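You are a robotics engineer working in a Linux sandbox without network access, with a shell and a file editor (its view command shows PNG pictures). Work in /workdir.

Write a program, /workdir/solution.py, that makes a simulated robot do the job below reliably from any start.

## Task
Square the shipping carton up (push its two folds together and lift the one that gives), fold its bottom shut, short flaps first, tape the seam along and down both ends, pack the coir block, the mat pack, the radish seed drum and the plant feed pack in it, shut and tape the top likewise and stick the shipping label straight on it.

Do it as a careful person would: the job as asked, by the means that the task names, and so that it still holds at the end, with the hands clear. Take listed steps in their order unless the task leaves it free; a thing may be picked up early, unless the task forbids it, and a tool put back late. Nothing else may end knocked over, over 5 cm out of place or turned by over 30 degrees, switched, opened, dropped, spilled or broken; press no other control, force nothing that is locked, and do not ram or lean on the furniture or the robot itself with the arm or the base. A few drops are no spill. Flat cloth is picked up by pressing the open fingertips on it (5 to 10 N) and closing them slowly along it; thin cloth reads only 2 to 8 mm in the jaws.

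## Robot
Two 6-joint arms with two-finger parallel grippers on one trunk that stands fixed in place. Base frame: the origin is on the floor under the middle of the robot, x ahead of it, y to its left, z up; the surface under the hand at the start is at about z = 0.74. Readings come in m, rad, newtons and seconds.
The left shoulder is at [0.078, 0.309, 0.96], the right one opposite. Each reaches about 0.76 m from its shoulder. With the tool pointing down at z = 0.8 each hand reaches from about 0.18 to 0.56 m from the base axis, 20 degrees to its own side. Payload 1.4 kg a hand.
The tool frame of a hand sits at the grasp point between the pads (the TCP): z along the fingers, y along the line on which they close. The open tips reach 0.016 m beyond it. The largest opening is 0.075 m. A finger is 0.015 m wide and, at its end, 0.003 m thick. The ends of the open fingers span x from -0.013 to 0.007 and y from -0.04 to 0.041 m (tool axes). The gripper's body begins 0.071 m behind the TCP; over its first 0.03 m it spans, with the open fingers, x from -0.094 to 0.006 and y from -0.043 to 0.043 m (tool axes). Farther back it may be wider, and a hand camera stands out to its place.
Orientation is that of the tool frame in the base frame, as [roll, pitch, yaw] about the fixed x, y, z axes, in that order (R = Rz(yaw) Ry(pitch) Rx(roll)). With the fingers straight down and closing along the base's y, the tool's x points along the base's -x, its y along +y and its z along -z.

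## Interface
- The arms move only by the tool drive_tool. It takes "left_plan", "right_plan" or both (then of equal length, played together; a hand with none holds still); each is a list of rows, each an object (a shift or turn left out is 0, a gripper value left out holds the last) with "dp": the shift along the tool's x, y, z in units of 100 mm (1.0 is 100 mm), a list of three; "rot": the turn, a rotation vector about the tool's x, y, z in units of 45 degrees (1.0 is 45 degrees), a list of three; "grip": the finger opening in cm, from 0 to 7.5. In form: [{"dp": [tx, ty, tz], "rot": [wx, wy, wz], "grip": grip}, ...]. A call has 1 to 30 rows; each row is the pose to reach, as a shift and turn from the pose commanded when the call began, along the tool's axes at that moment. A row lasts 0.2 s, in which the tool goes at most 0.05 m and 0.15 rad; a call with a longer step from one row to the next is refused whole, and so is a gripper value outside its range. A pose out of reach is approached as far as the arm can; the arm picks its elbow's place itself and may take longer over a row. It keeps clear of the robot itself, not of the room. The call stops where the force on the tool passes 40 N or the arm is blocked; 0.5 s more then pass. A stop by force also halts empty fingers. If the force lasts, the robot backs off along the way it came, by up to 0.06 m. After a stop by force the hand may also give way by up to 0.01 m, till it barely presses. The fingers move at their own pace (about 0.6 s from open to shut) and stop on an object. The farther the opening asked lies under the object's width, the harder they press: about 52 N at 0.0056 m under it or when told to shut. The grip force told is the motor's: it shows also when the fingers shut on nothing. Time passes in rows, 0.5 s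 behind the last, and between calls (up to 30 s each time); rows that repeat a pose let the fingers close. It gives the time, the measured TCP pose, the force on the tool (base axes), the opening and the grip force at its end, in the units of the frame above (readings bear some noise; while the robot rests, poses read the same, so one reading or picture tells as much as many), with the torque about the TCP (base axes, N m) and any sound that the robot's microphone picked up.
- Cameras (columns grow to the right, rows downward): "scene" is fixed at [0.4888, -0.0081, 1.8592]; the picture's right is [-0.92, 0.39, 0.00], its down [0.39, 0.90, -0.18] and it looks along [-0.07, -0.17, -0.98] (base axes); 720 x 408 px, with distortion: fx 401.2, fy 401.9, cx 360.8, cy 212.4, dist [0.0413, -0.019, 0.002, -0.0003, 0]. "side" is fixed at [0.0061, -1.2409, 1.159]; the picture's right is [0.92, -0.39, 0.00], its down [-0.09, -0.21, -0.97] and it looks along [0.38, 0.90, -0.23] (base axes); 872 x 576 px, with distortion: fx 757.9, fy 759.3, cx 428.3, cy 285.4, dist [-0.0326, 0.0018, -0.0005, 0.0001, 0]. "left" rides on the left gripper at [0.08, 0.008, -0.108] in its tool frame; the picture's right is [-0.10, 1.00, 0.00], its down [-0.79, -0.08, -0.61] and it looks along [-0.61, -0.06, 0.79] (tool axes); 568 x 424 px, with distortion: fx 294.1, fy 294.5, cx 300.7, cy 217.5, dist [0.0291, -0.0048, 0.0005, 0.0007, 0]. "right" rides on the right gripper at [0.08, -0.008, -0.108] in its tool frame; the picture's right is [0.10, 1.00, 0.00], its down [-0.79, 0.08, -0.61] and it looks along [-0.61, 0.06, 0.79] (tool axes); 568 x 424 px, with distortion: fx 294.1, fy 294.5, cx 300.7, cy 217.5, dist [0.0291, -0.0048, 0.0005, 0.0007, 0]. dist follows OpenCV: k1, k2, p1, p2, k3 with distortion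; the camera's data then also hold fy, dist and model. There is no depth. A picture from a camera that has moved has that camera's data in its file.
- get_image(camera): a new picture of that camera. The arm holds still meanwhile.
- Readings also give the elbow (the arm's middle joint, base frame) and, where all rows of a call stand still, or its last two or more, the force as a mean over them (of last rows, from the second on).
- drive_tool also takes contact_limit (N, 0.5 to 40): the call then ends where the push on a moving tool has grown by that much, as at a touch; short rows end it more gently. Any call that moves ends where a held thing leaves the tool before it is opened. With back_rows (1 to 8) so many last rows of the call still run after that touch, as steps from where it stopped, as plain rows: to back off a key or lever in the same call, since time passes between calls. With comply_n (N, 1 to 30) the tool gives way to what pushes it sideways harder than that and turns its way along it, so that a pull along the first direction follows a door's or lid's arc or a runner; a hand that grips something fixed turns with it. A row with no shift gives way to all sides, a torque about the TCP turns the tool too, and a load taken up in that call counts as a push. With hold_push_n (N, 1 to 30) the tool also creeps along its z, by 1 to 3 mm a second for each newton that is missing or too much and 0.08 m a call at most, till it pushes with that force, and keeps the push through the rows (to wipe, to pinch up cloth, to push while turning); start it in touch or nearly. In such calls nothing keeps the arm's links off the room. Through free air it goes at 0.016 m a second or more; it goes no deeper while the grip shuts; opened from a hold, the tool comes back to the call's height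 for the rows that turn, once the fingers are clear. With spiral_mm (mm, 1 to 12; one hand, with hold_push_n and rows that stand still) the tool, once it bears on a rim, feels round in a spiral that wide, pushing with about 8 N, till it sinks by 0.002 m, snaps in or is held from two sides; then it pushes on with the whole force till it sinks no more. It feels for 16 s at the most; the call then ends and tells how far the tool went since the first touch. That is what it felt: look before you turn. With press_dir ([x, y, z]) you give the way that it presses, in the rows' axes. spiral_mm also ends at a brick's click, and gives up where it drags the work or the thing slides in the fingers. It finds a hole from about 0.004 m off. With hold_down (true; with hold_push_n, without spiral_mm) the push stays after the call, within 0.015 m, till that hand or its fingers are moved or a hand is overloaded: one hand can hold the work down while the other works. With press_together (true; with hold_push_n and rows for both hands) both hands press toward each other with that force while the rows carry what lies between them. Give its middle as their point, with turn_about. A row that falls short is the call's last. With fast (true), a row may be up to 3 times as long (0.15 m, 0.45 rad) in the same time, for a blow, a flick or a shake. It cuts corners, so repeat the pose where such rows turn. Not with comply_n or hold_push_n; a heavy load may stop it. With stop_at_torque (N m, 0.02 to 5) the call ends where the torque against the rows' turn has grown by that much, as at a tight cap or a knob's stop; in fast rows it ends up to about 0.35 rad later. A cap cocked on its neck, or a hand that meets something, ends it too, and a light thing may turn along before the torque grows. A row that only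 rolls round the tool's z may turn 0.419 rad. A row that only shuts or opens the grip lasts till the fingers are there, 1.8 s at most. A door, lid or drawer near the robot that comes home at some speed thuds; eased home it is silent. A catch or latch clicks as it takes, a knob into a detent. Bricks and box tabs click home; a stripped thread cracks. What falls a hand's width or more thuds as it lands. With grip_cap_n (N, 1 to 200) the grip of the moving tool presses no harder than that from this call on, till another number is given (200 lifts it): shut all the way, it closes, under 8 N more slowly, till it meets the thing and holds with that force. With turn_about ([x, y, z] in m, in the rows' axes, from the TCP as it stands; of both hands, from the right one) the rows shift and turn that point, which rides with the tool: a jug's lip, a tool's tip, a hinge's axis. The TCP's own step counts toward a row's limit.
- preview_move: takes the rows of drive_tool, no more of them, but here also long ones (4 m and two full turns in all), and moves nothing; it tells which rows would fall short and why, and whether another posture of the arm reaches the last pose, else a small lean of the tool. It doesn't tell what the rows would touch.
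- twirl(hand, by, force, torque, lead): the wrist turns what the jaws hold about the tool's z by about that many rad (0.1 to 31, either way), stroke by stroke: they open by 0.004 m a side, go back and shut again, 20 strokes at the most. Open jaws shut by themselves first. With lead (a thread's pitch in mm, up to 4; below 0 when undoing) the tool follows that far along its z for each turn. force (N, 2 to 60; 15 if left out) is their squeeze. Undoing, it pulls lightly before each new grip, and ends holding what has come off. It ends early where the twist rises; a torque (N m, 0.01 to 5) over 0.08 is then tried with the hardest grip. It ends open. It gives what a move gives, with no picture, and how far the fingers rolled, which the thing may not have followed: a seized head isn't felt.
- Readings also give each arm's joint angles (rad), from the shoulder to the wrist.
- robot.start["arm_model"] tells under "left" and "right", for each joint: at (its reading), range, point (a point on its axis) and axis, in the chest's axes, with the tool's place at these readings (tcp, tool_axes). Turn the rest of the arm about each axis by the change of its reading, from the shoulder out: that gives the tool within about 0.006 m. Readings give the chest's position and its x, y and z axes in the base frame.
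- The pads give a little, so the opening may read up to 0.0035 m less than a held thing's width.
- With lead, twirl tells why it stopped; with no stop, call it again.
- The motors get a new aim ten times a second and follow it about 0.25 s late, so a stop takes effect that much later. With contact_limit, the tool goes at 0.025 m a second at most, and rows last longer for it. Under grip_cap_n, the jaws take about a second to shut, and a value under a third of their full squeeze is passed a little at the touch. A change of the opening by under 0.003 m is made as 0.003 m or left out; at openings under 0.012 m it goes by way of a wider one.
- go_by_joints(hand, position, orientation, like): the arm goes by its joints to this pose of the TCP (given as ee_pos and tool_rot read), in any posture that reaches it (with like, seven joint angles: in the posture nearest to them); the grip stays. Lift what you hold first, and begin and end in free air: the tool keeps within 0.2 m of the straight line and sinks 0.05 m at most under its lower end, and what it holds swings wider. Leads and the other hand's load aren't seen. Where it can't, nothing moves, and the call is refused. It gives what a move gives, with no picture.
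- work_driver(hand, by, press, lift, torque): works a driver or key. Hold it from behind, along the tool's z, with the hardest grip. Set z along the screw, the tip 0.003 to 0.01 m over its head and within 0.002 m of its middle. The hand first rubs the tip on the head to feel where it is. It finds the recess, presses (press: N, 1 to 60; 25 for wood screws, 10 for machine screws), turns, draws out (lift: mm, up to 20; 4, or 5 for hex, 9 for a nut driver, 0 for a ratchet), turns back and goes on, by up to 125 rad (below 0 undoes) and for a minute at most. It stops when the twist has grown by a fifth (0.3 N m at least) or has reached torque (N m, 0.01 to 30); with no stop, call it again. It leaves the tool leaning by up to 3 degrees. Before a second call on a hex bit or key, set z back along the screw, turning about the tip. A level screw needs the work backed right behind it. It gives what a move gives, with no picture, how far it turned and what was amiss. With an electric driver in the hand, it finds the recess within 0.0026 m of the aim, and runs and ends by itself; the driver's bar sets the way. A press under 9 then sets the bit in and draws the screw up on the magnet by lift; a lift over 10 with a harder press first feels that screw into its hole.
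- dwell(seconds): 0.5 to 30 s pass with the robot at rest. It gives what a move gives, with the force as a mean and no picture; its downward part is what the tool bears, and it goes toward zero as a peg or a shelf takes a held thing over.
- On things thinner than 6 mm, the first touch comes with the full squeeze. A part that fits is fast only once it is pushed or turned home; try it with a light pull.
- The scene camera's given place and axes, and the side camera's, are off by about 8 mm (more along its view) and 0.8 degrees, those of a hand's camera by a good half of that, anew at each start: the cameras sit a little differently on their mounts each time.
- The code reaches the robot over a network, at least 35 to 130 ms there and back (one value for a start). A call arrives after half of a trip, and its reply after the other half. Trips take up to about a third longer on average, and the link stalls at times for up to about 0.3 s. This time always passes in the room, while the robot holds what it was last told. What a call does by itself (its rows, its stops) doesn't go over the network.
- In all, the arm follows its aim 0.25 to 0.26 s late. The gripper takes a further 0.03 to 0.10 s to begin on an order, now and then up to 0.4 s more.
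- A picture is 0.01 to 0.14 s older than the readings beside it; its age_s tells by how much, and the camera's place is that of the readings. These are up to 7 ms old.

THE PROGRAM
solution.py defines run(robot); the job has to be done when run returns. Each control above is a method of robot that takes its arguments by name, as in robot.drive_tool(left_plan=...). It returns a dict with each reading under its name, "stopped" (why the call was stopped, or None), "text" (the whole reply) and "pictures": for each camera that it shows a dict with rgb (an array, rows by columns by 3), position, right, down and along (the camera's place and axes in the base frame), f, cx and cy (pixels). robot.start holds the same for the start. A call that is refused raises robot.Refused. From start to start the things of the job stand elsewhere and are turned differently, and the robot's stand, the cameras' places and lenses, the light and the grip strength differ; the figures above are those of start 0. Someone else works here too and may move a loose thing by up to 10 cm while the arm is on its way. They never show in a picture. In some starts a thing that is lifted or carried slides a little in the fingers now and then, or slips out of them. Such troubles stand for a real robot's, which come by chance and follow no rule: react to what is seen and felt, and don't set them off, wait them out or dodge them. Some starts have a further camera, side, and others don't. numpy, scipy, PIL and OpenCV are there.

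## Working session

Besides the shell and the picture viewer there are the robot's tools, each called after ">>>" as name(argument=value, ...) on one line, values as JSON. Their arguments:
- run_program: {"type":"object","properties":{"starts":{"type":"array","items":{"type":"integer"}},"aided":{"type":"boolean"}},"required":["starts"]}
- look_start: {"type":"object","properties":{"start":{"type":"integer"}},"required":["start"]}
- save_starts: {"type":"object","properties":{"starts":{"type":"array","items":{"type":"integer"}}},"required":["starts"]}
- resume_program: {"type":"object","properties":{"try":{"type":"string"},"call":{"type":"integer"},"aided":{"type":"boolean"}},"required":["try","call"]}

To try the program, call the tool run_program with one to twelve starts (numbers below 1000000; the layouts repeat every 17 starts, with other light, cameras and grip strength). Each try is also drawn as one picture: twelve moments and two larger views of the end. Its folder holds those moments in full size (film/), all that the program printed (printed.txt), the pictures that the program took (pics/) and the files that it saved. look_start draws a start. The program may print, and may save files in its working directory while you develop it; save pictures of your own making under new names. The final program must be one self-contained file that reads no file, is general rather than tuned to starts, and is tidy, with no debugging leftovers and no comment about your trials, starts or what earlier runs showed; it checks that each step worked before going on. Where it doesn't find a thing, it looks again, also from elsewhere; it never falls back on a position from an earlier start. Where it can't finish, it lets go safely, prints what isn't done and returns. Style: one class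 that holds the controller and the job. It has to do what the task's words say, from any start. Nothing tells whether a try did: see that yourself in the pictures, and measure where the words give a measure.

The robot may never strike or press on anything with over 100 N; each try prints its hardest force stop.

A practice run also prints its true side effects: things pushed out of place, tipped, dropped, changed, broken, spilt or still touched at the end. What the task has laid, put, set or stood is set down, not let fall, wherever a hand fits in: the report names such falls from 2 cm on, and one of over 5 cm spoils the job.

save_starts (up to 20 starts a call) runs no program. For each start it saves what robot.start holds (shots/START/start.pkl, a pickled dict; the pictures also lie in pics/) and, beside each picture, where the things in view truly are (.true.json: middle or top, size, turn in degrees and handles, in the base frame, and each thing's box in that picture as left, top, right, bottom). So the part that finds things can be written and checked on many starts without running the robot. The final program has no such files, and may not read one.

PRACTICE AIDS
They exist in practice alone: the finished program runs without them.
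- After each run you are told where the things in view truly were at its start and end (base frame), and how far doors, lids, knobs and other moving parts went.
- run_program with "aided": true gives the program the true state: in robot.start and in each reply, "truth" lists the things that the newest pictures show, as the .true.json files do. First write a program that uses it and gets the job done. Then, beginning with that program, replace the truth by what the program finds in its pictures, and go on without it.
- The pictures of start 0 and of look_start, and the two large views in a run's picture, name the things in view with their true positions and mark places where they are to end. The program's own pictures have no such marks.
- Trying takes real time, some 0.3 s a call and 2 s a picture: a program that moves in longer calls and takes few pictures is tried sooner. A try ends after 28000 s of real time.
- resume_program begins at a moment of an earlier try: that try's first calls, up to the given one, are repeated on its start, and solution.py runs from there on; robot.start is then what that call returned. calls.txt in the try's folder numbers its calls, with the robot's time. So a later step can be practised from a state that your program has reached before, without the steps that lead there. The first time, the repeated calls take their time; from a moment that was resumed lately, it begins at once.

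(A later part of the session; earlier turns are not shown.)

```bash
cd /workdir && cat src/75_goods.py
```

```text
    # ------------------------------------------------------------ picking and placing

    def raised(self, hand, way, height):
        """The pose so much higher, with the fingers pointing outward as far as the arm needs to get there."""
        p = way.p + height * Z
        R = rot(unit(np.cross(p - arm_foot(hand), Z)), np.arange(0, 60, 3)) @ way.R
        return way._replace(p=p, R=R[np.minimum(true_inverse(p, R, hand, self.arms[hand].error)[1], 0.15).argmax()])

    def pinch(self, hand, name, offset=0.0, best_tilt=0, leeway=40):
        """The best pose to pinch one of the goods near its top; hold is the pose in its axes, once the pads have squared it."""
        good, size = self.things[name], self.things[name].size
        yaw, tilt, skew, sway, short = grid(range(0, 360, symmetry(good)), range(-20, 71, 5), (0,) if is_round(good) else range(-24, 25, 8),
                                            range(-16, 17, 8), (0,) if offset else (0, 0.14, 0.28))
        yaw = yaw + heading(good.R[:, 0])
        tip = good.p + rot(Z, yaw)[..., 0] * (tilt / 7000 - offset - short * size[0])[:, None] + (size[2] - 0.009 - np.abs(sway) / 3000)[:, None] * Z
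        R = rot(Z, yaw + skew) @ rot(X, sway) @ leaning(0, tilt, 0)
        cost = ((tilt - best_tilt) ** 2 + (2.5 * skew) ** 2 + (5 * sway) ** 2) / leeway ** 2 + (short / 0.18) ** 2
        best = self.rate(hand, (tip - R @ TIP)[:, None], R[:, None], 0.075, cost, ("table",), (name, "arm"), ample=0.015, spare=0.2)[0]
        k = best.index
        return changed(best, hand=hand, hold=by_tip((tip[k] - good.p) @ good.R, good.R.T @ leaning(yaw[k], tilt[k], yaw[k])))

    def grasp(self, hand, name, hold, width, force=200):
        """Shuts the fingers on a thing; hold is the pose that the tool then has in the thing's axes."""
        opening = self.arms[hand].grip
        if self.pose(hand).p[2] < self.aim(hand).p[2] + 0.013:
            self.settle(hand)
            self.set_grip(hand, 0, force)
        if abs(self.gap(hand) - width) > 0.008:
            self.set_grip(hand, opening)
            self.missed = name
            raise Trouble(f"the {name} is not in the fingers")
        self.arms[hand].load = Record(thing=self.things.pop(name), width=width, p=hold.p, R=hold.R)

    def pick(self, name, pinch):
        good, size, hand, way, hold = self.things[name], self.things[name].size, pinch.hand, pinch.ways[0], pinch.hold
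        self.travel(**{hand: self.raised(hand, Way(way.p - 0.045 * way.R[:, 2], way.R, 0.075), 0.015)})
        way = way._replace(p=way.p + self.confirm(name, hand).p - good.p)
        self.move(0.06, **{hand: way})
        self.grasp(hand, name, hold, size[1], 20)
        balls = np.linspace(-0.5, 0.5, 3)[:, None] * (size[0] - size[1]) * X + size[2] / 2 * Z
        self.arms[hand].held = np.c_[(balls - hold.p) @ hold.R, [0.6 * size[1]] * 3]
        self.move(0.08, **{hand: self.raised(hand, way, 0.06)})

    def release(self, hand, place, wider):
        arm = self.arms[hand]
        self.set_grip(hand, min(arm.load.width + wider, 0.075))
        self.unload(hand)
        self.things[place.kind] = place

    def unload(self, hand):
        arm = self.arms[hand]
        arm.load, arm.held, arm.weight, arm.contact = None, np.zeros((0, 4)), 0.0, TIP

    def holding(self, hand, place):
        """The pose of a hand that has its load at a place."""
        load = self.arms[hand].load
        return Way(place.p + place.R @ load.p, place.R @ load.R)

    def put_down(self, hand, place):
        arm, way = self.arms[hand], self.holding(hand, place)
        arm.load.thing = place
        self.travel(**{hand: self.raised(hand, way, 0.05)})
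        self.move(0.05, **{hand: way})
        arm.weight = 0.0
        self.move(**{hand: way._replace(push=-2 * Z)})
        self.release(hand, place, 0.03)
        self.move(**{hand: self.raised(hand, way, 0.06)})

    def lay_flat(self, name):
        """Takes one of the goods that stands on its end by the top, and leads it down round its foot."""
        good, hand = self.things[name], self.nearer_hand(self.things[name].p)
        pinch, radius = self.pinch(hand, name), good.size[2] - 0.011
        side = max(np.outer((radius, -radius), good.R[:, 0]), key=lambda side: self.free_room(good.p + side, (name,)))
        self.make_way(OTHER[hand], pinch.balls)
        self.pick(name, pinch)
        arc = [self.holding(hand, changed(good, p=good.p + sin(angle) * side + (cos(angle) - 1) * radius * Z)) for angle in (0, 25, 50, 72)]
        self.move(0.05, **{hand: arc})
        self.release(hand, changed(good, size=GOODS[name], p=good.p + 0.7 * side), 0.03)
        self.missed = name
        self.move(**{hand: self.raised(hand, arc[-1], 0.06)})

    def in_the_way(self):
        """The goods that lie where the work will be, the worst first, or far off behind it. With each try at one, more of it may jut in."""
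        found = {}
        for name in GOODS.keys() & self.things.keys():
            good, tries = self.things[name], self.tries[f"moving the {name} aside"]
            gaps = np.sort(self.zone_gap(lattice(solid(good)[0], 3)))
            if gaps[:3 * tries + 1].max() < max(0.012 - 0.005 * tries, 0.003) or self.reach_to(good.p) > 0.6 and name not in self.moved:
                found[name] = gaps[0], name
        return sorted(found, key=found.get)

    def steering(self, name, risk, hand, sense, tilt, steps):
        """Poses in which the straight edge of one finger pushes one of the goods along, curving toward the arm as its reach allows."""
        good, foot = self.things[name], arm_foot(hand)

        def poses(place, yaw, behind=0.0, up=0.0):
            R = leaning(yaw - 90 * sense, tilt, yaw - (63 + tilt) * sense)
            edge = place + rot(Z, yaw) @ vec(-good.size[0] / 2 - behind, (up - 0.018) * sense, 0.02 + up)
            return edge - R @ vec(0.007, -0.0375 * sense, 0.016), R

        def first_in_reach(place, yaw):
            return yaw[np.minimum(true_inverse(*poses(place, yaw), hand, self.arms[hand].error)[1], 0.045).argmax()]

        inward = heading(good.p - foot) + 125 * sense
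        faces = inward - sense * np.arange(sense * (inward - heading(good.R[:, 0])) % symmetry(good), 180, symmetry(good))
        places, yaws = [good.p], [first_in_reach(good.p, faces)]
        while len(yaws) < steps and cos(yaws[-1] - heading(foot - places[-1])) < cos(45):
            places.append(places[-1] + 0.01 * rot(Z, yaws[-1])[:, 0])
            yaws.append(first_in_reach(places[-1], yaws[-1] + sense * np.linspace(3.2, 0, 9)))
        p, R = map(np.array, zip(poses(places[0], yaws[0], 0.01, 0.04), poses(places[0], yaws[0], 0.01), *map(poses, places, yaws),
                                 poses(places[-1], yaws[-1], 0.015, 0.04)))
        stages = [changed(good, p=place, R=rot(Z, yaw)) for place, yaw in zip(places, yaws)]
        free = self.free_room(np.array([lattice(solid(stage)[0], 3) for stage in stages]), (name,))[3:].min(initial=1)
        best = self.rate(hand, p[None], R[None], 0.075, 4 * max(1 - free / 0.015, 0) ** 2, ("table",), (name, "arm"), ample=0.02, spare=0.04)[0]
        if best.cost > risk:
            raise Trouble(f"there is no room to push the {name}")
        return changed(best, cost=best.cost + norm(places[-1] - foot) / 0.012, hand=hand, place=stages[-1])

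    def plan_push(self, name):
        """How to push one of the goods nearer, if it lies too far off for a sure pinch and pushing promises better."""
        place, pinching = self.things[name].p, 30
        hands = sorted({self.nearer_hand(place + aside * Y) for aside in (-0.04, 0.04)})
        with suppress(Trouble):
            pinching = cheapest(lambda hand: self.pinch(hand, name), hands).cost
            pinching += self.tries[f"moving the {name} aside"] - 0.3 * self.tries[f"pushing the {name} nearer"]
        with suppress(Trouble):
            if self.reach_to(place) > 0.62 and pinching > 3.5:
                return cheapest(lambda way: self.steering(name, pinching, *way), product(hands, (1, -1), (81, 77, 72, 66, 60, 54), (14, 10, 7)))
        return None

    def push_nearer(self, name, push):
        log('   steer', push.cost, push.room, push.gap, push.place.p, heading(push.place.R[:, 0]))
        self.make_way(OTHER[push.hand], push.balls)
        self.travel(**{push.hand: push.ways[0]._replace(grip=0.075)})
        self.confirm(name, push.hand)
        self.missed = name
        self.move(0.04, **{push.hand: push.ways})
        self.things[name] = push.place

    def free_spot(self, hand, good, hold, taker=None):
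        """Where to set down one of the goods that is held so: clear of the work, and handy for the hand that is to take it next."""
        def crowding(places, points):
            points = places[:, None] + points
            gaps = np.min([self.free_room(points, (name,)) - 0.008, self.free_room(points + 0.04 * Z, (name,)), self.zone_gap(points)], 0)
            gap = np.min([gaps.min(1), *[norm(places - self.things[other].p) - 0.085 for other in GOODS.keys() & self.things.keys() - {name}]], 0)
            return 3 * np.maximum(1 - gap / 0.04, 0) ** 2 + 20 * np.mean(gaps < 0.004, 1)

        name, size = good.kind, good.size
        x, y = grid(np.arange(0.2, 0.8, 0.025), np.arange(-0.8, 0.81, 0.025))
        spots = np.c_[x, y, 0 * x + self.table_z]
        spots = spots[norm(spots - arm_foot(hand)) < 0.7]
        away = (spots - arm_foot(taker or hand))[:, :2]
        cost = ((norm(away) - 0.36) / 0.12) ** 2 + 2 * norm(spots - good.p) + (np.maximum(-SIDE[hand] * spots[:, 1], 0) / 0.1) ** 2
        cost += crowding(spots, np.vstack([circle(norm(size[:2]) / 2, height)[::3] for height in (0.005, size[2])]))
        k, turn = grid(np.argsort(cost + 50 * np.maximum(norm(spots - arm_foot(hand)) - 0.65, 0))[:60], range(-60, 61, 15))
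        turns = rot(Z, heading(away[k]) - heading(-hold.R[:, 0]) + turn)
        cost = cost[k] + (turn / 70) ** 2 + crowding(spots[k], lattice(Box(size[2] / 2 * Z, size / 2, EYE)) @ np.swapaxes(turns, 1, 2))
        p, R = (spots[k] + turns @ hold.p)[:, None] + vec(ZERO, 0.05 * Z), turns[:, None] @ ([hold.R] * 2)
        put = self.rate(hand, p, R, 0.075, cost, ("table",), (name, "arm"), ample=0.02)[0]
        return changed(put, place=changed(good, p=spots[k[put.index]], R=turns[put.index]))

    def relocate(self, name, taker=None):
        def plan(hand):
            pinch = self.pinch(hand, name)
            put = self.free_spot(hand, self.things[name], pinch.hold, taker)
            return changed(put, cost=pinch.cost + put.cost, pinch=pinch, balls=np.vstack([pinch.balls, put.balls]))

        best = cheapest(plan, SIDE)
        log('   relocate', best.pinch.hand, best.place.p, best.cost, best.pinch.cost, best.pinch.gap)
        self.make_way(OTHER[best.pinch.hand], best.balls)
        self.pick(name, best.pinch)
        self.put_down(best.pinch.hand, best.place)
        self.moved.add(name)

    def slot_pose(self, hand, name):
        """How the hand gets lowest over a place in the carton: the opening is hardly larger than it, and its camera's bracket meets a flap."""
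        lid, size = self.lid(), self.things[name].size
        oblong = size[0] > 0.07
        yaw, skew, tilt, sway, offset, outward = grid((90, 270) if oblong else range(0, 360, 90), (0,) if oblong else range(-40, 41, 10), range(-15, 16, 5),
                                                      range(-12, 13, 4), (0.015, 0.022, 0.028) if oblong else (0,), (1,) if oblong else (0.8, 1, 1.2))
        R = lid.R @ leaning(yaw + skew, tilt, yaw + skew) @ rot(X, sway)
        slots = vec(*lid.at(SLOTS[name][0], 0, 0)[:2], self.table_z + 2 * CARD) + np.outer(outward * SLOTS[name][1], lid.R[:, 1])
        p = slots + size[2] / 2 * Z + apply(R, offset[:, None] * X + (0.009 - size[2] / 2) * Z - TIP)
        bracket = (p[:, None] + np.linspace((-0.01, 0, -0.123), (0.106, 0, -0.123), 30) @ np.swapaxes(R, 1, 2) - lid.p) @ lid.R
        over_flap = np.abs((np.abs(bracket[..., :2]) - vec(LENGTH, WIDTH) / 2).max(-1)) < 0.004
        fall = np.max(FLAP - bracket[..., 2], 1, where=over_flap, initial=0.005)
        heights = fall[:, None] + (0.014, 0.035, 0.06)
        best = self.rate(hand, p[:, None] + heights[..., None] * Z, np.repeat(R[:, None], 3, 1), size[1] + 0.004,
                         (fall / 0.015) ** 2 + (sway / 20) ** 2 + (tilt / 20) ** 2 + (skew / 60) ** 2 + 10 * (outward - 1) ** 2,
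                         ignore=(name, "arm"), ample=0.012, spare=0.12)[0]
        k = best.index
        log('   slot', [round(a[k].item(), 3) for a in (yaw, skew, tilt, sway, offset, fall, outward)])
        return changed(best, tilt=tilt[k], offset=offset[k], low=Way(p[k] + min(fall[k], 0.012) * Z, R[k]), slot=slots[k])

    def pack(self, name):
        """Sets one of the goods in its place in the carton or, if it lies awkwardly for that, somewhere handier first."""
        good = self.things[name]

        def plan(hand):
            put = self.slot_pose(hand, name)
            with suppress(Trouble):
                pinch = self.pinch(hand, name, put.offset, put.tilt, 12)
                if pinch.cost < 3 + 2 * self.tries[f"packing the {name}"]:
                    return Record(cost=put.cost + pinch.cost, hand=hand, put=put, pinch=pinch)
            return Record(cost=put.cost + 10 + 10 * norm(good.p - arm_foot(hand)), hand=hand, pinch=None)

        best = cheapest(plan, SIDE)
        log('   pack', best.hand, best.cost, best.pinch and (round(best.put.cost, 1), round(best.put.gap, 3), round(best.put.room, 2), round(best.pinch.gap, 3)))
        if best.pinch:
            self.stow(OTHER[best.hand], outward=20)
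            self.pick(name, best.pinch)
            self.lower_in(best.hand, best.put, changed(good, p=best.put.slot, R=self.lid().R @ rot(Z, 90)))
        else:
            self.relocate(name, best.hand)

    def lower_in(self, hand, put, place):
        high, entry = put.ways[-1], self.raised(hand, put.low, HEIGHT + FLAP + 0.005)
        self.travel(**{hand: entry})
        self.confirm("carton", hand)
        self.move(0.08, **{hand: high})
        self.settle(hand)
        self.move(0.04, **{hand: put.low})
        caught = self.pose(hand).p[2] > put.low.p[2] + 0.028 and self.tries[f"packing the {place.kind}"] < 6
        if not caught:
            self.release(hand, place, 0.01)
            self.packed[place.kind] = self.things.pop(place.kind)
        self.move(0.08, **{hand: [high, entry]})
        if caught:
            raise Trouble("the hand does not get down into the carton")
```

```bash
cd /workdir && cat src/78_label.py && ./Q 110_start146 'sticking' | cut -c1-220 | head -70
```

```text
    # ------------------------------------------------------------ the label

    @staticmethod
    def peel_poses(middle, R, bend, azimuth, flip):
        """Tool poses that pinch the end of a flat label, bent up by bend, and peel it off."""
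        bend, azimuth, flip = (np.reshape(a, (-1, 1)) for a in (bend, azimuth, flip))
        chord = (bend + 10 * cos(bend)) * vec(0.03, 0.19, 0.4, 0.7, 1, 1)
        span = LABEL[0] - vec(0.013, 0.015, 0.015, 0.014, 0.013, 0.013)
        tip = np.stack([LABEL[0] / 2 - span * cos(chord), -np.clip(azimuth / 1600, -0.025, 0.025) + 0 * chord,
                        span * sin(chord) + vec(0, 0, 0, 0, 0, 0.04)], -1)
        tool = R @ rot(Y, bend + 0 * chord) @ rot(Z, azimuth) @ np.column_stack([Y, Z, X]) @ rot(Z, flip)
        return middle + tip @ R.T - tool @ TIP, tool

    def label_plans(self, place):
        """Grasps that serve both at the feeder and on the carton. The fingers come from above or along their own line."""
        feeder, lid, (bend, back) = self.things["feeder"], self.lid(), grid(range(20, 66, 5), (0.015, 0))
        for hand, azimuth, flip in product(SIDE, range(-70, 71, 10), (0, 180)):
            cost = ((bend - 35) / 25) ** 2 + (azimuth / 60) ** 2 - back / 0.03
            p, R = self.peel_poses(feeder.p + feeder.R @ vec(-0.026, 0, FEEDER[2]), feeder.R, bend, azimuth, flip)
            above = p[:, 0] + np.where(back[:, None], 0.035 * Z - back[:, None] * feeder.R[:, 0], -0.04 * R[:, 0, :, 2])
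            with suppress(Trouble):
                take = self.rate(hand, np.hstack([above[:, None], p]), np.hstack([R[:, :1], R]), 0.055, cost, ("feeder",), ("arm",))[0]
                put = self.rate(hand, *self.peel_poses(place + 0.01 * lid.R[:, 0], lid.R, bend, azimuth, flip), 0.02, cost, ("carton",), ("arm",))[0]
                yield Record(cost=take.cost + put.cost, gap=take.gap, hand=hand, place=place, take=take.ways, put=put.ways,
                             opening=min(0.04 / sin(bend[take.index]), 0.065) if back[take.index] else 0.025 + 0.026 * sin(bend[take.index]))

    def press_pose(self, hand, points):
        """Poses of two fingertips that press on points of the lid."""
        way, tilt, flip = (a[:, None] for a in grid(range(-120, 121, 15), range(0, 61, 10), (0, 180)))
        R = self.lid().R @ leaning(way, tilt + np.zeros(len(points)), way + flip)
        return self.rate(hand, points + 0.003 * Z - R @ TIP, R, 0.036, (sin(way) ** 2 + (tilt / 40) ** 2)[:, 0], ("carton",))[0].ways

    def nudge_feeder(self):
        """Pushes the feeder a little outward, by the straight edges of the open fingers, to make room for the hand."""
        self.hunt("feeder")
        feeder = self.things["feeder"]
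        hand, out = self.nearer_hand(feeder.p), feeder.R[:, 1] * np.sign(feeder.R[:, 1] @ feeder.p)
        above, beside, touch = (by_tip(feeder.p - away * out + height * Z, leaning(heading(out), 10, heading(-out)), 0.075)
                                for away, height in ((0.087, 0.1), (0.082, 0.025), (0.067, 0.025)))
        self.travel(**{hand: above})
        self.move(0.05, **{hand: [beside, touch]})
        self.nudged, self.missed = True, "feeder"
        for force in range(26):
            self.move(0.03, **{hand: touch._replace(p=touch.p + 0.03 * out, push=force * out)})
            if (self.pose(hand).p - touch.p) @ out > 0.031:
                break
        self.move(0.05, **{hand: [touch, above]})

    def stick_label(self):
        plans = sorted(self.label_plans(self.lid().at(0, 0.02, CARD / 2)), key=lambda plan: plan.cost)
        if not self.nudged and not any(plan.gap > 0.003 for plan in plans):
            return self.nudge_feeder()
        best = cheapest(lambda plan: self.rehearse(Packer.lay_label, plan, plan.cost), plans[self.tries["sticking the label on"] // 3:][:8])
        log('   label', best.choice.hand, best.choice.cost, best.cost, best.room, best.gap, best.apart, best.choice.opening, best.why)
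        self.lay_label(best.choice)

    def lay_label(self, plan):
        """One hand peels the label off and rolls it onto the carton; the other holds it there and presses it on."""
        lid, feeder, place = self.lid(), self.things["feeder"], plan.place
        hand, other, (above, first, second, *peel) = plan.hand, OTHER[plan.hand], plan.take
        self.stow(other)
        self.travel(**{hand: above._replace(grip=plan.opening)})
        self.confirm("feeder", hand)
        self.move(0.04, **{hand: first})
        self.settle(hand)
        self.set_grip(hand, 0.68 * plan.opening)
        self.move(0.04, **{hand: second._replace(grip=0.012)})
        self.set_grip(hand, 0)
        self.move(0.04, **{hand: peel})
        self.peeled = True
        loose = feeder.p + feeder.R @ vec(0.02, 0, FEEDER[2] + 0.06)
        self.arms[hand].held = np.r_[(loose - peel[-1].p) @ peel[-1].R, 0.045][None]
        self.travel(**{hand: plan.put[-1]})
        self.settle(hand)
        self.move(0.03, **{hand: plan.put[-2:0:-1]})
        self.arms[hand].held = np.zeros((0, 4))
        above, way = self.press_pose(other, place + 0.03 * lid.R[:, 0] + vec(0.03, 0)[:, None] * Z)
        self.travel(**{other: above._replace(grip=0.036)})
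        self.move(0.05, **{other: [way, way._replace(push=-10 * Z)]})
        self.set_grip(hand, 0.015)
        self.shift(hand, -0.04 * lid.R[:, 0], 0.03)
        self.stow(hand)
        self.lift_off(other, 0.015)
        dabs = self.press_pose(other, place + np.linspace(0.05, -0.05, 9)[:, None] * lid.R[:, 0])
        self.travel(**{other: dabs[0]._replace(p=dabs[0].p + 0.015 * Z)})
        self.move(0.07, **{other: [Way(way.p + up * Z, way.R, None, -force * Z) for way in dabs
                                   for up, force in ((0.01, 0), (0, 0), (0, 9), (0, 0), (0.01, 0))]})
        self.lift_off(other)

    def find_label(self, views):
        """The label, if it lies on the lid."""
        lid = self.lid()
        found = search(views, [("white", rim(*LABEL - 0.006, 0)), ("-white", rim(*LABEL + 0.01, 0))], lid.p[2] + CARD / 2,
                       lambda p: norm(p - lid.p) < 0.08)
        log('   check label', found.score, found.score and ((found.p - lid.p) @ lid.R).round(3), found.score and wrap(heading(found.R[:, 0]) - lid.yaw, 180))
        return found if found.score > 0.76 else None
>> sticking the label on
   label left 9.302 13.305 .237 .002 .028 .04 {'r': 'l lay_label:2113','g': 'l lay_label:2111','a': 'l set_grip:776'}
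782 R 131,-564,1023 e0,0,1 r0 F3,-4,4 g0
783 L 184,441,837 e1,-5,-2 r1 F2,1,3 g41
   confirm None
787 L 199,427,828 e0,0,0 r0 F-2,3,0 g41
    ! left hand out of reach,approached as far as the arm can : row 5 (row 5: the arm would meet the robot's body; short by .009 m and .0 rad)
TROUBLE a move was cut short: left hand out of reach,approached as far as the arm can stick_label:2099 lay_label:2108 move:696 play:2375 play:720 send:2371 send:745
788 L 200,427,828 e1,0,0 r0 F-2,2,0 g41 R 130,-564,1023 e-1,0,0 r0 F2,-4,3 g0
789 L 200,427,828 e1,0,0 r0 F-1,3,1 g41
790 L 200,427,828 e0,0,0 r0 F-1,3,1 g41
    ! left hand out of reach,approached as far as the arm can : row 1 (row 1: the arm would meet the robot's body; short by .016 m and .017 rad)
792 L 200,427,828 e0,0,0 r0 F-1,2,0 g41 R 128,-565,1023 e-2,0,0 r0 F3,-4,4 g0
793 R 128,-565,1024 e-2,0,1 r0 F2,-4,4 g15
794 R 129,-566,1059 e-1,-2,-4 r1 F-4,3,-6 g15
796 R 317,-387,1026 e-1,4,2 r1 F4,-4,4 g15
798 L 324,394,1026 e2,-1,1 r1 F0,2,-3 g41
799 R 347,-183,958 e0,1,-2 r1 F-6,1,-1 g0
801 L 341,114,959 e-2,0,-3 r1 F-7,2,-3 g0
   carton .83/456 at 417,-31,793 y156 w90 90,90,90,90 90,90,90,90 err -2,1,3 max 3
== 807 sticking the label on
>> sticking the label on
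   label left 9.149 13.153 .239 .002 .028 .04 {'r': 'l lay_label:2113','g': 'l lay_label:2111','a': 'l set_grip:776'}
808 R 131,-563,1023 e0,1,1 r0 F1,-4,4 g0
809 L 186,445,839 e0,0,0 r0 F1,-1,2 g40
    ! left hand out of reach,approached as far as the arm can : row 16 (row 16: the arm would meet the robot's body; short by .003 m and .017 rad)
TROUBLE a move was cut short: left hand out of reach,approached as far as the arm can stick_label:2099 lay_label:2106 travel:948 move:696 play:2375 play:720 send:2371 sen
810 L 186,445,839 e0,0,0 r0 F1,0,2 g40 R 131,-562,1023 e0,1,1 r0 F4,-4,3 g0
811 L 186,445,839 e0,0,0 r0 F1,0,2 g40
812 L 186,442,840 e0,0,0 r0 F1,0,0 g40
    ! left hand out of reach,approached as far as the arm can : row 1 (row 1: the arm would meet the robot's body; short by .012 m and .035 rad)
814 L 186,442,840 e0,0,0 r0 F0,1,0 g40 R 131,-562,1024 e0,1,1 r0 F2,-5,4 g0
815 R 131,-562,1024 e0,1,1 r0 F1,-2,2 g15
816 R 133,-564,1059 e2,-1,-4 r1 F-1,4,-6 g15
818 R 318,-387,1026 e0,4,2 r1 F4,-2,5 g15
819 L 322,393,1027 e-1,-2,3 r1 F0,2,-3 g40
820 R 346,-189,951 e-2,0,-3 r1 F-8,1,-1 g0
821 L 343,107,954 e-1,-1,-2 r1 F-7,3,-3 g0
   carton .85/453 at 418,-31,793 y156 w90 90,90,90,90 90,90,90,90 err -2,1,3 max 3
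== 827 sticking the label on
>> sticking the label on
   label left 10.215 16.514 .042 .002 .034 .04 {'r': 'l lay_label:2113','g': 'l lay_label:2111','a': 'l set_grip:776'}
828 R 130,-564,1022 e-1,0,0 r0 F3,-5,4 g0
829 L 188,450,834 e0,-4,-1 r0 F2,0,2 g40
   confirm None
833 L 212,421,823 e0,-4,2 r1 F-1,5,-4 g40
834 L 213,429,820 e1,4,-1 r1 F0,1,-3 g40
835 L 213,430,820 e2,5,-1 r2 F0,0,-2 g28
836 L 215,421,834 e0,-4,2 r0 F0,3,-4 g12
837 L 216,421,836 e1,-4,3 r1 F0,3,-1 g0
838 L 240,428,927 e2,1,-1 r1 F-2,1,-4 g0
839 L 449,9,981 e-2,-2,-1 r1 F-9,2,0 g0
840 L 454,11,983 e3,0,1 r0 F7,-1,0 g0
841 L 407,32,872 e0,1,-2 r0 F1,-1,5 g0 # b:89,90,90,90 t:90,90,90,90 w90 [.388,-.102,.79] y156 t90
842 R 446,-23,893 e-4,1,2 r0 F-12,-8,-3 g36
843 R 445,-23,858 e-5,1,-2 r1 F-1,0,13 g36 # b:89,90,90,90 t:90,90,90,90 w90 [.389,-.102,.79] y157 t90
844 L 407,33,869 e0,2,-5 r1 F-1,0,3 g15
845 L 370,48,871 e-1,1,-3 r1 F7,-1,-3 g15
846 L 135,567,1024 e1,0,4 r1 F1,0,-4 g15
847 R 447,-22,875 e-2,1,-1 r0 F-5,-4,-4 g36
848 R 470,-35,874 e-2,-2,-2 r1 F-4,-3,2 g36
850 R 383,5,869 e2,-2,-3 r2 F0,0,-4 g36
851 R 382,4,897 e2,-4,-4 r2 F0,-1,-4 g36
852 R 347,-190,950 e-1,-1,-3 r1 F9,-2,-1 g0
853 L 342,107,955 e-2,0,-2 r1 F-6,2,-2 g0
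   carton .92/453 at 419,-32,793 y156 w90 90,90,90,90 90,90,90,90 err 0,0,3 max 3
   check label .9103033 [-.005,.021,.002] -4.682
== 859 sticking the label on
860 L 134,567,1024 e0,-1,3 r1 F3,5,4 g0
861 R 132,-564,1023 e1,0,1 r0 F2,-4,3 g0
```

```bash
cd /workdir && cat src/30_control.py
```

```text
# ---------------------------------------------------------------- the robot and its job

class Packer:
    """The controller of both arms, and the job."""

    def __init__(self, robot):
        self.robot = robot
        self.reading = robot.start
        self.rehearsal = None
        self.arms = {}
        for hand in SIDE:
            self.arms[hand] = Record(
                q=self.joints(hand), command=self.read_pose(hand), in_step=True, lag=FRICTION_LAG.copy(),
                slack=np.zeros(6), bias=np.zeros(6), error=np.zeros(13), grip=robot.start[hand + "_finger_gap"],
                push=ZERO, contact=TIP, load=None, weight=0.0, weight_at=ZERO, held=np.zeros((0, 4)))
        self.table, self.table_z = None, 0.74
        self.things, self.zones = {}, {}
        self.mounts = {camera: np.zeros(6) for camera in ("left", "right", "scene")}
        self.lenses = {}
        self.first_view = [self.view(camera, robot.start["pictures"][camera]) for camera in self.mounts][-1]
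        self.work = self.gun_home = self.missed = self.label = None
        self.heard, self.tape_force, self.nudged, self.peeled = "", TAPE_FORCE, False, False
        self.taped, self.fallen, self.moved = set(), set(), set()
        self.packed, self.tries, self.seed = {}, Counter(), 0

    # ------------------------------------------------------------ readings

    def read_pose(self, hand):
        R = Rotation.from_euler("xyz", self.reading[hand + "_tool_rot"]).as_matrix()
        return np.array(self.reading[hand + "_ee_pos"], float), R

    def joints(self, hand):
        return self.arms[hand].q if self.rehearsal else inverse(*self.read_pose(hand), hand)[0]

    def pose(self, hand):
        """Where the tool is."""
        return Way(*true_forward(self.joints(hand), hand, self.arms[hand].error))

    def tip(self, hand):
        pose = self.pose(hand)
        return pose.p + pose.R @ TIP

    def aim(self, hand):
        """Where the tool was last told to be."""
        arm = self.arms[hand]
        return Way(*true_forward(arm.q, hand, arm.error), arm.grip, arm.push)

    def gap(self, hand):
        return self.arms[hand].grip if self.rehearsal else self.reading[hand + "_finger_gap"]

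    # ------------------------------------------------------------ motion

    def spring_offset(self, hand, q, push):
        """How far the soft joints must be driven past q to bear the load and give the push."""
        arm = self.arms[hand]
        torque = joint_torques(q, hand, arm.weight_at, arm.weight * Z) if arm.weight else 0
        return (torque + (joint_torques(q, hand, arm.contact, push) if np.any(push) else 0)) / STIFFNESS

    def move(self, speed=0.12, joints=False, hold=0, **ways):
        """Moves one or both hands through their ways, in straight lines or by the joints."""
        ways = {hand: way if isinstance(way, list) else [way] for hand, way in ways.items()}
        legs = max(map(len, ways.values()))
        for hand, given in ways.items():
            ways[hand] = [self.aim(hand)]
            for way in given + given[-1:] * (legs - len(given)):
                ways[hand].append(way if way.grip is not None else way._replace(grip=ways[hand][-1].grip))

        def state(hand, at):
            leg, error = min(int(at), legs - 1), self.arms[hand].error
            (a, b), part = ways[hand][leg:leg + 2], at - leg
            if joints:
                q, room = true_inverse(b.p, b.R, hand, error)
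                first = true_inverse(a.p, a.R, hand, error)[0] if leg else self.arms[hand].q
                q = first + part * (q - first)
            else:
                q, room = true_inverse(a.p + part * (b.p - a.p), a.R @ spin(part * unspin(a.R.T @ b.R)), hand, error)
            if room < -0.03:
                raise Trouble(f"the {hand} hand cannot reach that far")
            return q, a.grip + part * (b.grip - a.grip), a.push + part * (b.push - a.push)

        if self.rehearsal:
            return self.imagine({hand: [state(hand, leg + 1) for leg in range(legs)] for hand in ways})
        marks, spans = np.linspace(0, legs, 4 * legs + 1), 0.01
        for hand in ways:
            q = np.array([q + self.spring_offset(hand, q, push) / 2 for q, _, push in (state(hand, m) for m in marks)])
            p, R = forward(q, hand)
            turns = np.maximum(norm(unspin(np.swapaxes(R[:-1], 1, 2) @ R[1:])), np.abs(np.diff(q, axis=0)).max(1) / 1.5)
            spans = np.maximum(spans, np.maximum(norm(np.diff(p, axis=0)) / speed, turns / min(0.62, 0.2 + 3 * speed)))
        times = np.r_[0, np.cumsum(spans)]
        pace = np.r_[0.6, np.ones(max(0, int(np.ceil(times[-1] / 0.2 - 1.6)))), 0.7, 0.3, np.zeros(hold)]
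        steps = np.interp(np.cumsum(pace) / pace.sum() * times[-1], times, marks)
        self.play({hand: [state(hand, at) for at in steps] for hand in ways})

    def play(self, states, **options):
        """Drives through rows of (joint angles, grip, push), leading each joint by its friction."""
        if self.rehearsal:
            return self.imagine(states)
        paths = {hand: [] for hand in states}
        for row in zip(*states.values()):
            ends, cuts = {}, 1
            for hand, (q, grip, push) in zip(states, row):
                arm = self.arms[hand]
                arm.slack = np.clip(arm.slack + np.clip((q - arm.q) / (0.15 * DEG), -1.2, 1.2), -1, 1)
                arm.bias = arm.bias * np.exp(-np.abs(q - arm.q).max() / 0.3)
                lead = q + arm.slack * arm.lag + arm.bias + self.spring_offset(hand, q, push)
                p, R = forward(np.clip(lead, Q_LOW + vec(0, 0, 0.3, 0, 0, 0) + 0.01, Q_HIGH - 0.01), hand)
                p0, R0 = (paths[hand] or [arm.command])[-1][:2]
                turn = unspin(R0.T @ R)
                ends[hand] = p0, R0, p - p0, turn, None if grip == arm.grip and not options else grip
                cuts = max(cuts, int(max(norm(p - p0) / 0.049, norm(turn) / 0.146)) + 1)
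                arm.q, arm.grip, arm.push = q, grip, push
            for hand, (p, R, shift, turn, grip) in ends.items():
                paths[hand] += [(p + shift * k / cuts, R @ spin(turn * k / cuts), grip) for k in range(1, cuts + 1)]
        count = max(map(len, paths.values()))
        for chunk in np.array_split(np.arange(count), -(-count // 30)):
            self.send({hand: [path[k] for k in chunk] for hand, path in paths.items()}, options)

    def send(self, paths, options):
        plans = {}
        for hand, path in paths.items():
            p0, R0 = self.arms[hand].command
            plans[hand + "_plan"] = [
                {"dp": (R0.T @ (p - p0) * 10).tolist(), "rot": (unspin(R0.T @ R) / (45 * DEG)).tolist(),
                 **({} if grip is None else {"grip": float(np.clip(100 * grip, 0, 7.5))})} for p, R, grip in path]
        try:
            self.reading = self.robot.drive_tool(**plans, **options)
        except self.robot.Refused as refusal:
            raise Trouble(f"a move was refused: {refusal}") from None
        self.heard += str(self.reading.get("heard", ""))
        fault = self.reading["stopped"] or next((key for key in self.reading if "out of reach" in key), None)
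        for hand, path in paths.items():
            self.arms[hand].command = path[-1][:2]
        if not fault:
            return
        for hand, arm in self.arms.items():
            stopped = hand in paths or f"({hand} hand)" in fault
            arm.in_step = stopped and "left the tool" in fault and "measured one" in fault
            if stopped:
                arm.command, arm.q = self.read_pose(hand), self.joints(hand)
                arm.slack, arm.bias, arm.push = np.zeros(6), np.zeros(6), ZERO
        raise Trouble(f"a move was cut short: {fault}")

    def resync(self, hand):
        """After a stop, makes the robot's commanded pose a known one again. Needs free air."""
        arm = self.arms[hand]
        p, R = forward(arm.q, hand)
        try:
            self.reading = self.robot.go_by_joints(hand=hand, position=p.tolist(), like=np.insert(arm.q, 2, 0).tolist(),
                                                   orientation=Rotation.from_matrix(R).as_euler("xyz").tolist())
        except self.robot.Refused:
            return
        arm.command, arm.in_step = (p, R), not self.reading["stopped"]

    def settle(self, *hands):
        """Takes out what the joints of free hands still lag behind."""
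        for hand in hands:
            arm = self.arms[hand]
            miss = arm.q - self.joints(hand)
            way = np.sign(miss) * (np.abs(miss) > 0.12 * DEG)
            arm.bias = arm.bias + miss * (way * arm.slack > 0.9)
            arm.slack = np.where(way != 0, way, arm.slack)
        self.play({hand: [(self.arms[hand].q, self.arms[hand].grip, self.arms[hand].push)] * 2 for hand in hands})

    def shift(self, hand, by, speed=0.12, push=ZERO, grip=None):
        aim = self.aim(hand)
        self.move(speed, **{hand: Way(aim.p + by, aim.R, grip, push)})

    def set_grip(self, hand, opening, force=200):
        """Opens or shuts the fingers; whether they then hold something is for the caller to check."""
        arm = self.arms[hand]
        with suppress(Trouble):
            self.play({hand: [(arm.q, opening, arm.push)]}, grip_cap_n=force)

    def wait(self, seconds):
        if not self.rehearsal:
            self.reading = self.robot.dwell(seconds=seconds)

    # ------------------------------------------------------------ planning

    def rehearse(self, steps, choice, cost=0.0):
        """Goes through steps in thought, on a table without the goods. Tells how awkward they are and what they sweep."""
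        twin = copy(self)
        twin.arms, twin.things = deepcopy(self.arms), {name: thing for name, thing in self.things.items() if name not in GOODS}
        twin.rehearsal = run = Record(room=1, gap=1, apart=1, balls=[], boxes=[], carton=self.things["carton"], choice=choice)
        steps(twin, choice)
        balls = np.vstack(run.balls)
        lack = np.maximum(1 - vec(run.room / 0.13, run.gap / 0.015, run.apart / 0.015), 0)
        return changed(run, cost=cost + 5 * lack @ lack, balls=balls[balls[:, 2] - balls[:, 3] < self.table_z + 0.08])

    def imagine(self, states):
        run = self.rehearsal
        for hand, rows in states.items():
            arm = self.arms[hand]
            q = np.array([row[0] for row in rows])
            arm.q, arm.grip, arm.push = rows[-1]
            balls = self.balls(hand, q)
            run.room = min(run.room, true_inverse(*true_forward(q, hand, arm.error), hand, arm.error)[1].min())
            run.gap = min(run.gap, self.clearance(hand, balls, ignore=("table", "carton", "gun", "arm")).min())
            run.balls.append(balls.reshape(-1, 4))
        run.apart = min(run.apart, ball_gap(self.balls("left"), self.balls("right")))
        self.imagine_carton()

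    def imagine_carton(self):
        run, carton = self.rehearsal, self.things["carton"]
        if carton is run.carton:
            return
        run.carton, boxes = carton, solid(carton)
        points = np.vstack([lattice(box, 5) for box in boxes])
        run.gap = min(run.gap, self.inside_table(carton.p) - 0.05 - 0.03 * abs(carton.R[2, 1]) + max(points[:, 2].min() - self.table_z, 0),
                      *[box_distance(points, box).min() for box in ROBOT_BODY + solid(self.things["feeder"]) + solid(self.things["leaflet"])])
        run.boxes += boxes

    def note(self, name, *stages):
        """Keeps track of the poses that a thing goes through."""
        for stage in stages:
            self.things[name] = stage
            if self.rehearsal:
                self.imagine_carton()

    def zone_gap(self, points):
        """How far points are from what the steps to come will sweep."""
        gap = np.ones(points.shape[:-1])
        for zone in self.zones.values():
            for box in zone.boxes:
                gap = np.minimum(gap, box_distance(points, box))
            for ball in zone.balls:
                gap = np.minimum(gap, norm(points - ball[:3]) - ball[3])
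        return gap

    def free_room(self, points, ignore):
        boxes = [box for name, thing in self.things.items() if name not in ignore for box in solid(thing)]
        return np.min([self.inside_table(points), *[box_distance(points, box) for box in boxes]], 0)

    def inside_table(self, points, margins=0.0):
        return (TABLE / 2 + margins - np.abs((points - self.table.p) @ self.table.R)[..., :2]).min(-1)

    def balls(self, hand, q=None, grip=None):
        """Balls that fill an arm and what it holds; those of the fingers and of the held thing come last."""
        arm = self.arms[hand]
        local = link_balls(hand, self.gap(hand) if grip is None else grip)
        local[-1] = np.vstack([local[-1], arm.held])
        parts = []
        q = inverse(*true_forward(arm.q if q is None else q, hand, arm.error), hand)[0]
        for (origin, R), part in zip(links(q, hand), local):
            centres = origin[..., None, :] + part[:, :3] @ np.swapaxes(R, -1, -2)
            parts.append(np.concatenate([centres, np.broadcast_to(part[:, 3:], centres[..., :1].shape)], -1))
        return np.concatenate(parts, -2)

    def clearance(self, *arguments, **options):
        return self.gaps(*arguments, **options).min(-1)

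    def gaps(self, hand, balls, touch=(), ignore=(), extra=()):
        """Gaps to each part of the surroundings. The fingers and what they hold may meet the things named in touch."""
        centres, radii = balls[..., :3], balls[..., 3]
        blunt = balls.shape[-2] - FINGER_BALLS - len(self.arms[hand].held)
        gaps = [(box_distance(centres[..., 5:, :], box) - radii[..., 5:]).min(-1) - 0.005 for box in ROBOT_BODY]
        if "table" not in ignore:
            gaps.append((centres[..., 2] - radii - self.table_z)[..., :blunt if "table" in touch else None].min(-1) + 0.005)
        solids = [(box, name in touch) for name, thing in self.things.items() if name not in ignore
                  for box in solid(thing)] + [(box, True) for box in extra]
        for box, touched in solids:
            some = slice(5, blunt if touched else None)
            gaps.append((box_distance(centres[..., some, :], box) - radii[..., some]).min(-1))
        if "arm" not in ignore:
            gaps.append(ball_gap(balls, self.balls(OTHER[hand])) - 0.01)
        return np.stack(gaps, -1)

    def rate(self, hand, p, R, grip=0.0, cost=0.0, touch=(), ignore=(), extra=None, ample=0.03, spare=0.3):
        """Costs of candidate runs of tool poses (candidates by steps); extra holds further boxes for each step."""
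        p, R = np.broadcast_to(p, R.shape[:-1]), R
        q, room = true_inverse(p, R, hand, self.arms[hand].error)
        room = room.min(1) - (np.abs(np.diff(q, axis=1)).max((1, 2), initial=0) > 1.5)
        cost = cost + 4 * np.maximum(1 - room / spare, 0) ** 2
        keep = np.flatnonzero(room > 0.03)
        if not len(keep):
            raise Trouble(f"no pose of the {hand} hand reaches there")
        keep = keep[np.argsort(cost[keep])[:min(600, 2000 // q.shape[1])]]
        balls = self.balls(hand, q[keep], grip)
        if extra is None:
            gap = self.clearance(hand, balls, touch, ignore).min(1)
        else:
            gap = np.min([self.clearance(hand, balls[:, k], touch, ignore, more) for k, more in enumerate(extra)], 0)
        cost = cost[keep] + 6 * np.maximum(1 - gap / ample, 0) ** 2
        return [Record(index=keep[k], cost=cost[k], gap=gap[k], room=room[keep[k]], balls=balls[k],
                       ways=[Way(*pose) for pose in zip(p[keep[k]], R[keep[k]])]) for k in np.argsort(cost)[:60]]

    def easer(self, hand, ways, pitches, skews=(0,), tilts=(0,)):
        """A function that turns poses about the fingertips, as little as the arm needs to get through the given ones."""
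        skew, tilt, pitch = grid(skews, tilts, pitches)
        before, after = rot(Z, skew), rot(X, tilt) @ rot(Y, pitch)
        R = before[:, None] @ np.array([way.R for way in ways]) @ after[:, None]
        k = self.rate(hand, np.array([way.p + way.R @ TIP for way in ways]) - R @ TIP, R, ways[0].grip,
                      (skew ** 2 + tilt ** 2 + pitch ** 2 / 2) / 20 ** 2, ignore=("table", "carton", "arm"), ample=0.02, spare=0.2)[0].index
        return lambda way: by_tip(way.p + way.R @ TIP, before[k] @ way.R @ after[k], way.grip, way.push)

    def route(self, hand, goal, grip):
        """Joint angles on a clear way to the goal."""
        start, random = self.arms[hand].q, np.random.default_rng(self.seed)
        ends = self.gaps(hand, self.balls(hand, np.array([start, goal]), grip))

        def clear(q, want):
            need = np.minimum(*(np.minimum(gap, max(gap.min(), 0.004)) - 0.004 + want * norm(q - end)[:, None] for gap, end in zip(ends, (start, goal))))
            return (self.gaps(hand, self.balls(hand, q, grip)) > np.minimum(need, want)).all(-1)

        def passable(a, b, want):
            return clear(np.linspace(a, b, 4 + int(np.abs(b - a).max() / 0.07)), want).all()

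        for want in (0.03, 0.02, 0.008):
            if passable(start, goal, want):
                return [goal]
            vias = start + random.uniform(-0.4, 1.4, (500, 1)).clip(0, 1) * (goal - start)
            vias = vias + random.uniform(0.08, 0.6, (500, 1)) * random.normal(vec(0, -0.9, 0, 0, 0, 0), 0.8, (500, 6))
            vias = np.clip(vias, Q_LOW + vec(0.1, 0.1, 0.5, 0.1, 0.1, 0.1), Q_HIGH - 0.1)
            p, R = forward(vias, hand)
            vias = vias[(p[:, 0] > 0.05) & (np.abs(p[:, 1]) < 0.75) & (p[:, 2] < 1.35) & (norm(inverse(p, R, hand)[0] - vias) < 0.01)]
            nodes = np.vstack([start, goal, vias[clear(vias, want)][:150]])
            lengths, checked = norm((nodes[:, None] - nodes) * vec(1, 1, 1, 0.7, 0.7, 0.7)) + 0.2, set()
            for _ in range(400):
                before, path = dijkstra(lengths, indices=1, return_predecessors=True)[1], [0]
                while path[-1] > 1 or len(path) == 1:
                    path.append(before[path[-1]])
                if path[-1] < 0:
                    break
                for a, b in sorted(set(zip(path, path[1:])) - checked, key=min):
                    if not passable(nodes[a], nodes[b], want):
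                        lengths[a, b] = lengths[b, a] = np.inf
                        break
                    checked.add((a, b))
                else:
                    return list(nodes[path[1:]])
        raise Trouble(f"no clear way for the {hand} hand")

    def travel(self, **goals):
        """Brings one hand, or one after the other, through free air to a pose."""
        for hand, goal in goals.items():
            arm = self.arms[hand]
            q, room = true_inverse(goal.p, goal.R, hand, arm.error)
            if room < 0:
                raise Trouble(f"the {hand} hand cannot reach that far")
            if not arm.in_step:
                self.resync(hand)
            route = [q] if self.rehearsal else self.route(hand, q, max(self.gap(hand), goal.grip or 0))
            ways = [Way(*true_forward(via, hand, arm.error)) for via in route[:-1]] + [goal]
            self.move(0.21, joints=True, **{hand: ways})

    def make_way(self, hand, balls):
        if ball_gap(self.balls(hand), balls).min() < 0.08:
            self.stow(hand, outward=20)

    def stow(self, *hands, outward=75):
        """Folds arms away to their sides."""
        for hand in hands:
            q = vec(-outward * DEG, -0.35, 2.0, 0.9, np.pi / 2, 0)
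            if np.abs(q - self.arms[hand].q).max() > 0.05:
                self.travel(**{hand: Way(*true_forward(q, hand, self.arms[hand].error))})
```

```bash
cd /workdir && cat ends.py; ls runs/110_start146; for r in 103 106 107 108 109 110; do grep -H "check label" runs/${r}_start*/log.txt | awk '{print $1, $4, $5, $6}' | sed 's/runs.//; s/.log.txt://' ; done | awk '$2>0.76' | column -c 200
```

```text
from off import *
ims=[]
for r in sorted(glob.glob('runs/'+sys.argv[1]+'*')):
    best={}
    for f in sorted(glob.glob(r+'/view*.pk')):
        v,st=pickle.loads(zlib.decompress(open(f,'rb').read()))
        if not st['taped']: continue
        c=st['things']['carton']; T=st['T']; P=dict(zip(carton_plates(c),placed(carton_plates(c).values(),c.p,c.R)))
        E=[norm(P[w].centre-T[n]['centre']) for w in WALLS for n in [w+' wall' if w!='front' else 'shipping carton'] if n in T and T[n]['n']>=max(t['n'] for t in T.values())-3]
        if not E or max(E)>0.012: continue
        for w in SHORT:
            n=unit(P[w].centre-c.p); d=v.p-P[w].centre
            a,b=np.mgrid[-60:61,-85:86]/1000; pts=P[w].centre+a[...,None]*-c.R[:,1]+b[...,None]*c.R[:,2]; px=project(v,pts)
            vis=sample(v.open.astype(np.float32),px)[:,55:115].mean(); sc=max(unit(d)@n,0)*vis**3/norm(d)**.5
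            k=(len(st['taped']),w if len(st['taped'])==1 else 'near' if n[0]<0 else 'far')
            if sc>best.get(k,(0,))[0]: best[k]=(sc,sample(v.rgb,px))
    if not best: continue
    for k in [(1,SHORT[0]),(1,SHORT[1]),(2,'near'),(2,'far')]:
        im=best[k][1].astype(np.float32) if k in best else np.zeros((121,171,3),np.float32); im=(im*130/max(np.median(im.max(2)),1)).clip(0,255).astype(np.uint8)
        cv2.putText(im,r.split('start')[1]+' '+str(k[0])+k[1],(2,12),0,0.4,(255,255,0),1); ims.append(im)
mont(ims,8,171)
calls.txt
film
film.png
log.txt
mark_101.pk
mark_122.pk
mark_143.pk
mark_183.pk
mark_205.pk
mark_227.pk
mark_253.pk
mark_275.pk
mark_298.pk
mark_378.pk
mark_400.pk
mark_422.pk
mark_444.pk
mark_477.pk
mark_508.pk
mark_534.pk
mark_560.pk
mark_587.pk
mark_613.pk
mark_638.pk
mark_660.pk
mark_683.pk
mark_760.pk
mark_781.pk
mark_80.pk
mark_807.pk
mark_827.pk
mark_859.pk
pics
printed.txt
solution.py
view0000_scene.pk
view0003_scene.pk
view0006_left.pk
view0009_left.pk
view0012_left.pk
view0015_left.pk
view0018_left.pk
view0021_left.pk
view0024_left.pk
view0027_left.pk
view0030_left.pk
view0033_left.pk
view0036_left.pk
view0039_left.pk
view0043_right.pk
view0046_right.pk
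view0049_right.pk
view0052_right.pk
view0055_right.pk
view0058_right.pk
view0061_right.pk
view0065_right.pk
view0068_right.pk
view0071_right.pk
view0074_right.pk
view0077_right.pk
view0083_right.pk
view0084_scene.pk
view0097_left.pk
view0099_right.pk
view0100_scene.pk
view0104_left.pk
view0105_scene.pk
view0118_left.pk
view0120_right.pk
view0121_scene.pk
view0125_right.pk
view0126_scene.pk
view0139_left.pk
view0141_right.pk
view0142_scene.pk
view0147_left.pk
view0149_right.pk
view0150_scene.pk
view0179_left.pk
view0181_right.pk
view0182_scene.pk
view0187_left.pk
view0188_scene.pk
view0201_left.pk
view0203_right.pk
view0204_scene.pk
view0209_left.pk
view0210_scene.pk
view0223_left.pk
view0225_right.pk
view0226_scene.pk
view0231_left.pk
view0233_right.pk
view0234_scene.pk
view0249_left.pk
view0251_right.pk
view0252_scene.pk
view0257_left.pk
view0258_scene.pk
view0271_left.pk
view0273_right.pk
view0274_scene.pk
view0279_left.pk
view0281_right.pk
view0282_scene.pk
view0294_left.pk
view0296_right.pk
view0297_scene.pk
view0301_right.pk
view0302_scene.pk
view0309_left.pk
view0310_scene.pk
view0312_left.pk
view0316_left.pk
view0367_left.pk
view0369_right.pk
view0370_scene.pk
view0374_left.pk
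view0376_right.pk
view0377_scene.pk
view0382_left.pk
view0384_right.pk
view0385_scene.pk
view0396_left.pk
view0398_right.pk
view0399_scene.pk
view0404_left.pk
view0406_right.pk
view0407_scene.pk
view0418_left.pk
view0420_right.pk
view0421_scene.pk
view0426_left.pk
view0427_scene.pk
view0440_left.pk
view0442_right.pk
view0443_scene.pk
view0448_left.pk
view0449_scene.pk
view0467_left.pk
view0469_right.pk
view0470_scene.pk
view0473_scene.pk
view0476_left.pk
view0481_left.pk
view0482_scene.pk
view0498_left.pk
view0500_right.pk
view0501_scene.pk
view0504_scene.pk
view0507_left.pk
view0512_left.pk
view0513_scene.pk
view0520_left.pk
view0521_scene.pk
view0530_left.pk
view0532_right.pk
view0533_scene.pk
view0538_left.pk
view0539_scene.pk
view0546_left.pk
view0547_scene.pk
view0556_left.pk
view0558_right.pk
view0559_scene.pk
view0564_left.pk
view0565_scene.pk
view0573_left.pk
view0574_scene.pk
view0583_left.pk
view0585_right.pk
view0586_scene.pk
view0591_right.pk
view0592_scene.pk
view0599_right.pk
view0600_scene.pk
view0609_left.pk
view0611_right.pk
view0612_scene.pk
view0617_left.pk
view0619_right.pk
view0620_scene.pk
view0634_left.pk
view0636_right.pk
view0637_scene.pk
view0642_left.pk
view0643_scene.pk
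view0656_left.pk
view0658_right.pk
view0659_scene.pk
view0664_left.pk
view0666_right.pk
view0667_scene.pk
view0679_left.pk
view0681_right.pk
view0682_scene.pk
view0686_right.pk
view0687_scene.pk
view0694_left.pk
view0695_scene.pk
view0697_left.pk
view0701_left.pk
view0749_left.pk
view0751_right.pk
view0752_scene.pk
view0756_left.pk
view0758_right.pk
view0759_scene.pk
view0763_right.pk
view0764_scene.pk
view0777_left.pk
view0779_right.pk
view0780_scene.pk
view0785_left.pk
view0786_scene.pk
view0803_left.pk
view0805_right.pk
view0806_scene.pk
view0823_left.pk
view0825_right.pk
view0826_scene.pk
view0831_left.pk
view0832_scene.pk
view0855_left.pk
view0857_right.pk
view0858_scene.pkbash: column: command not found
```

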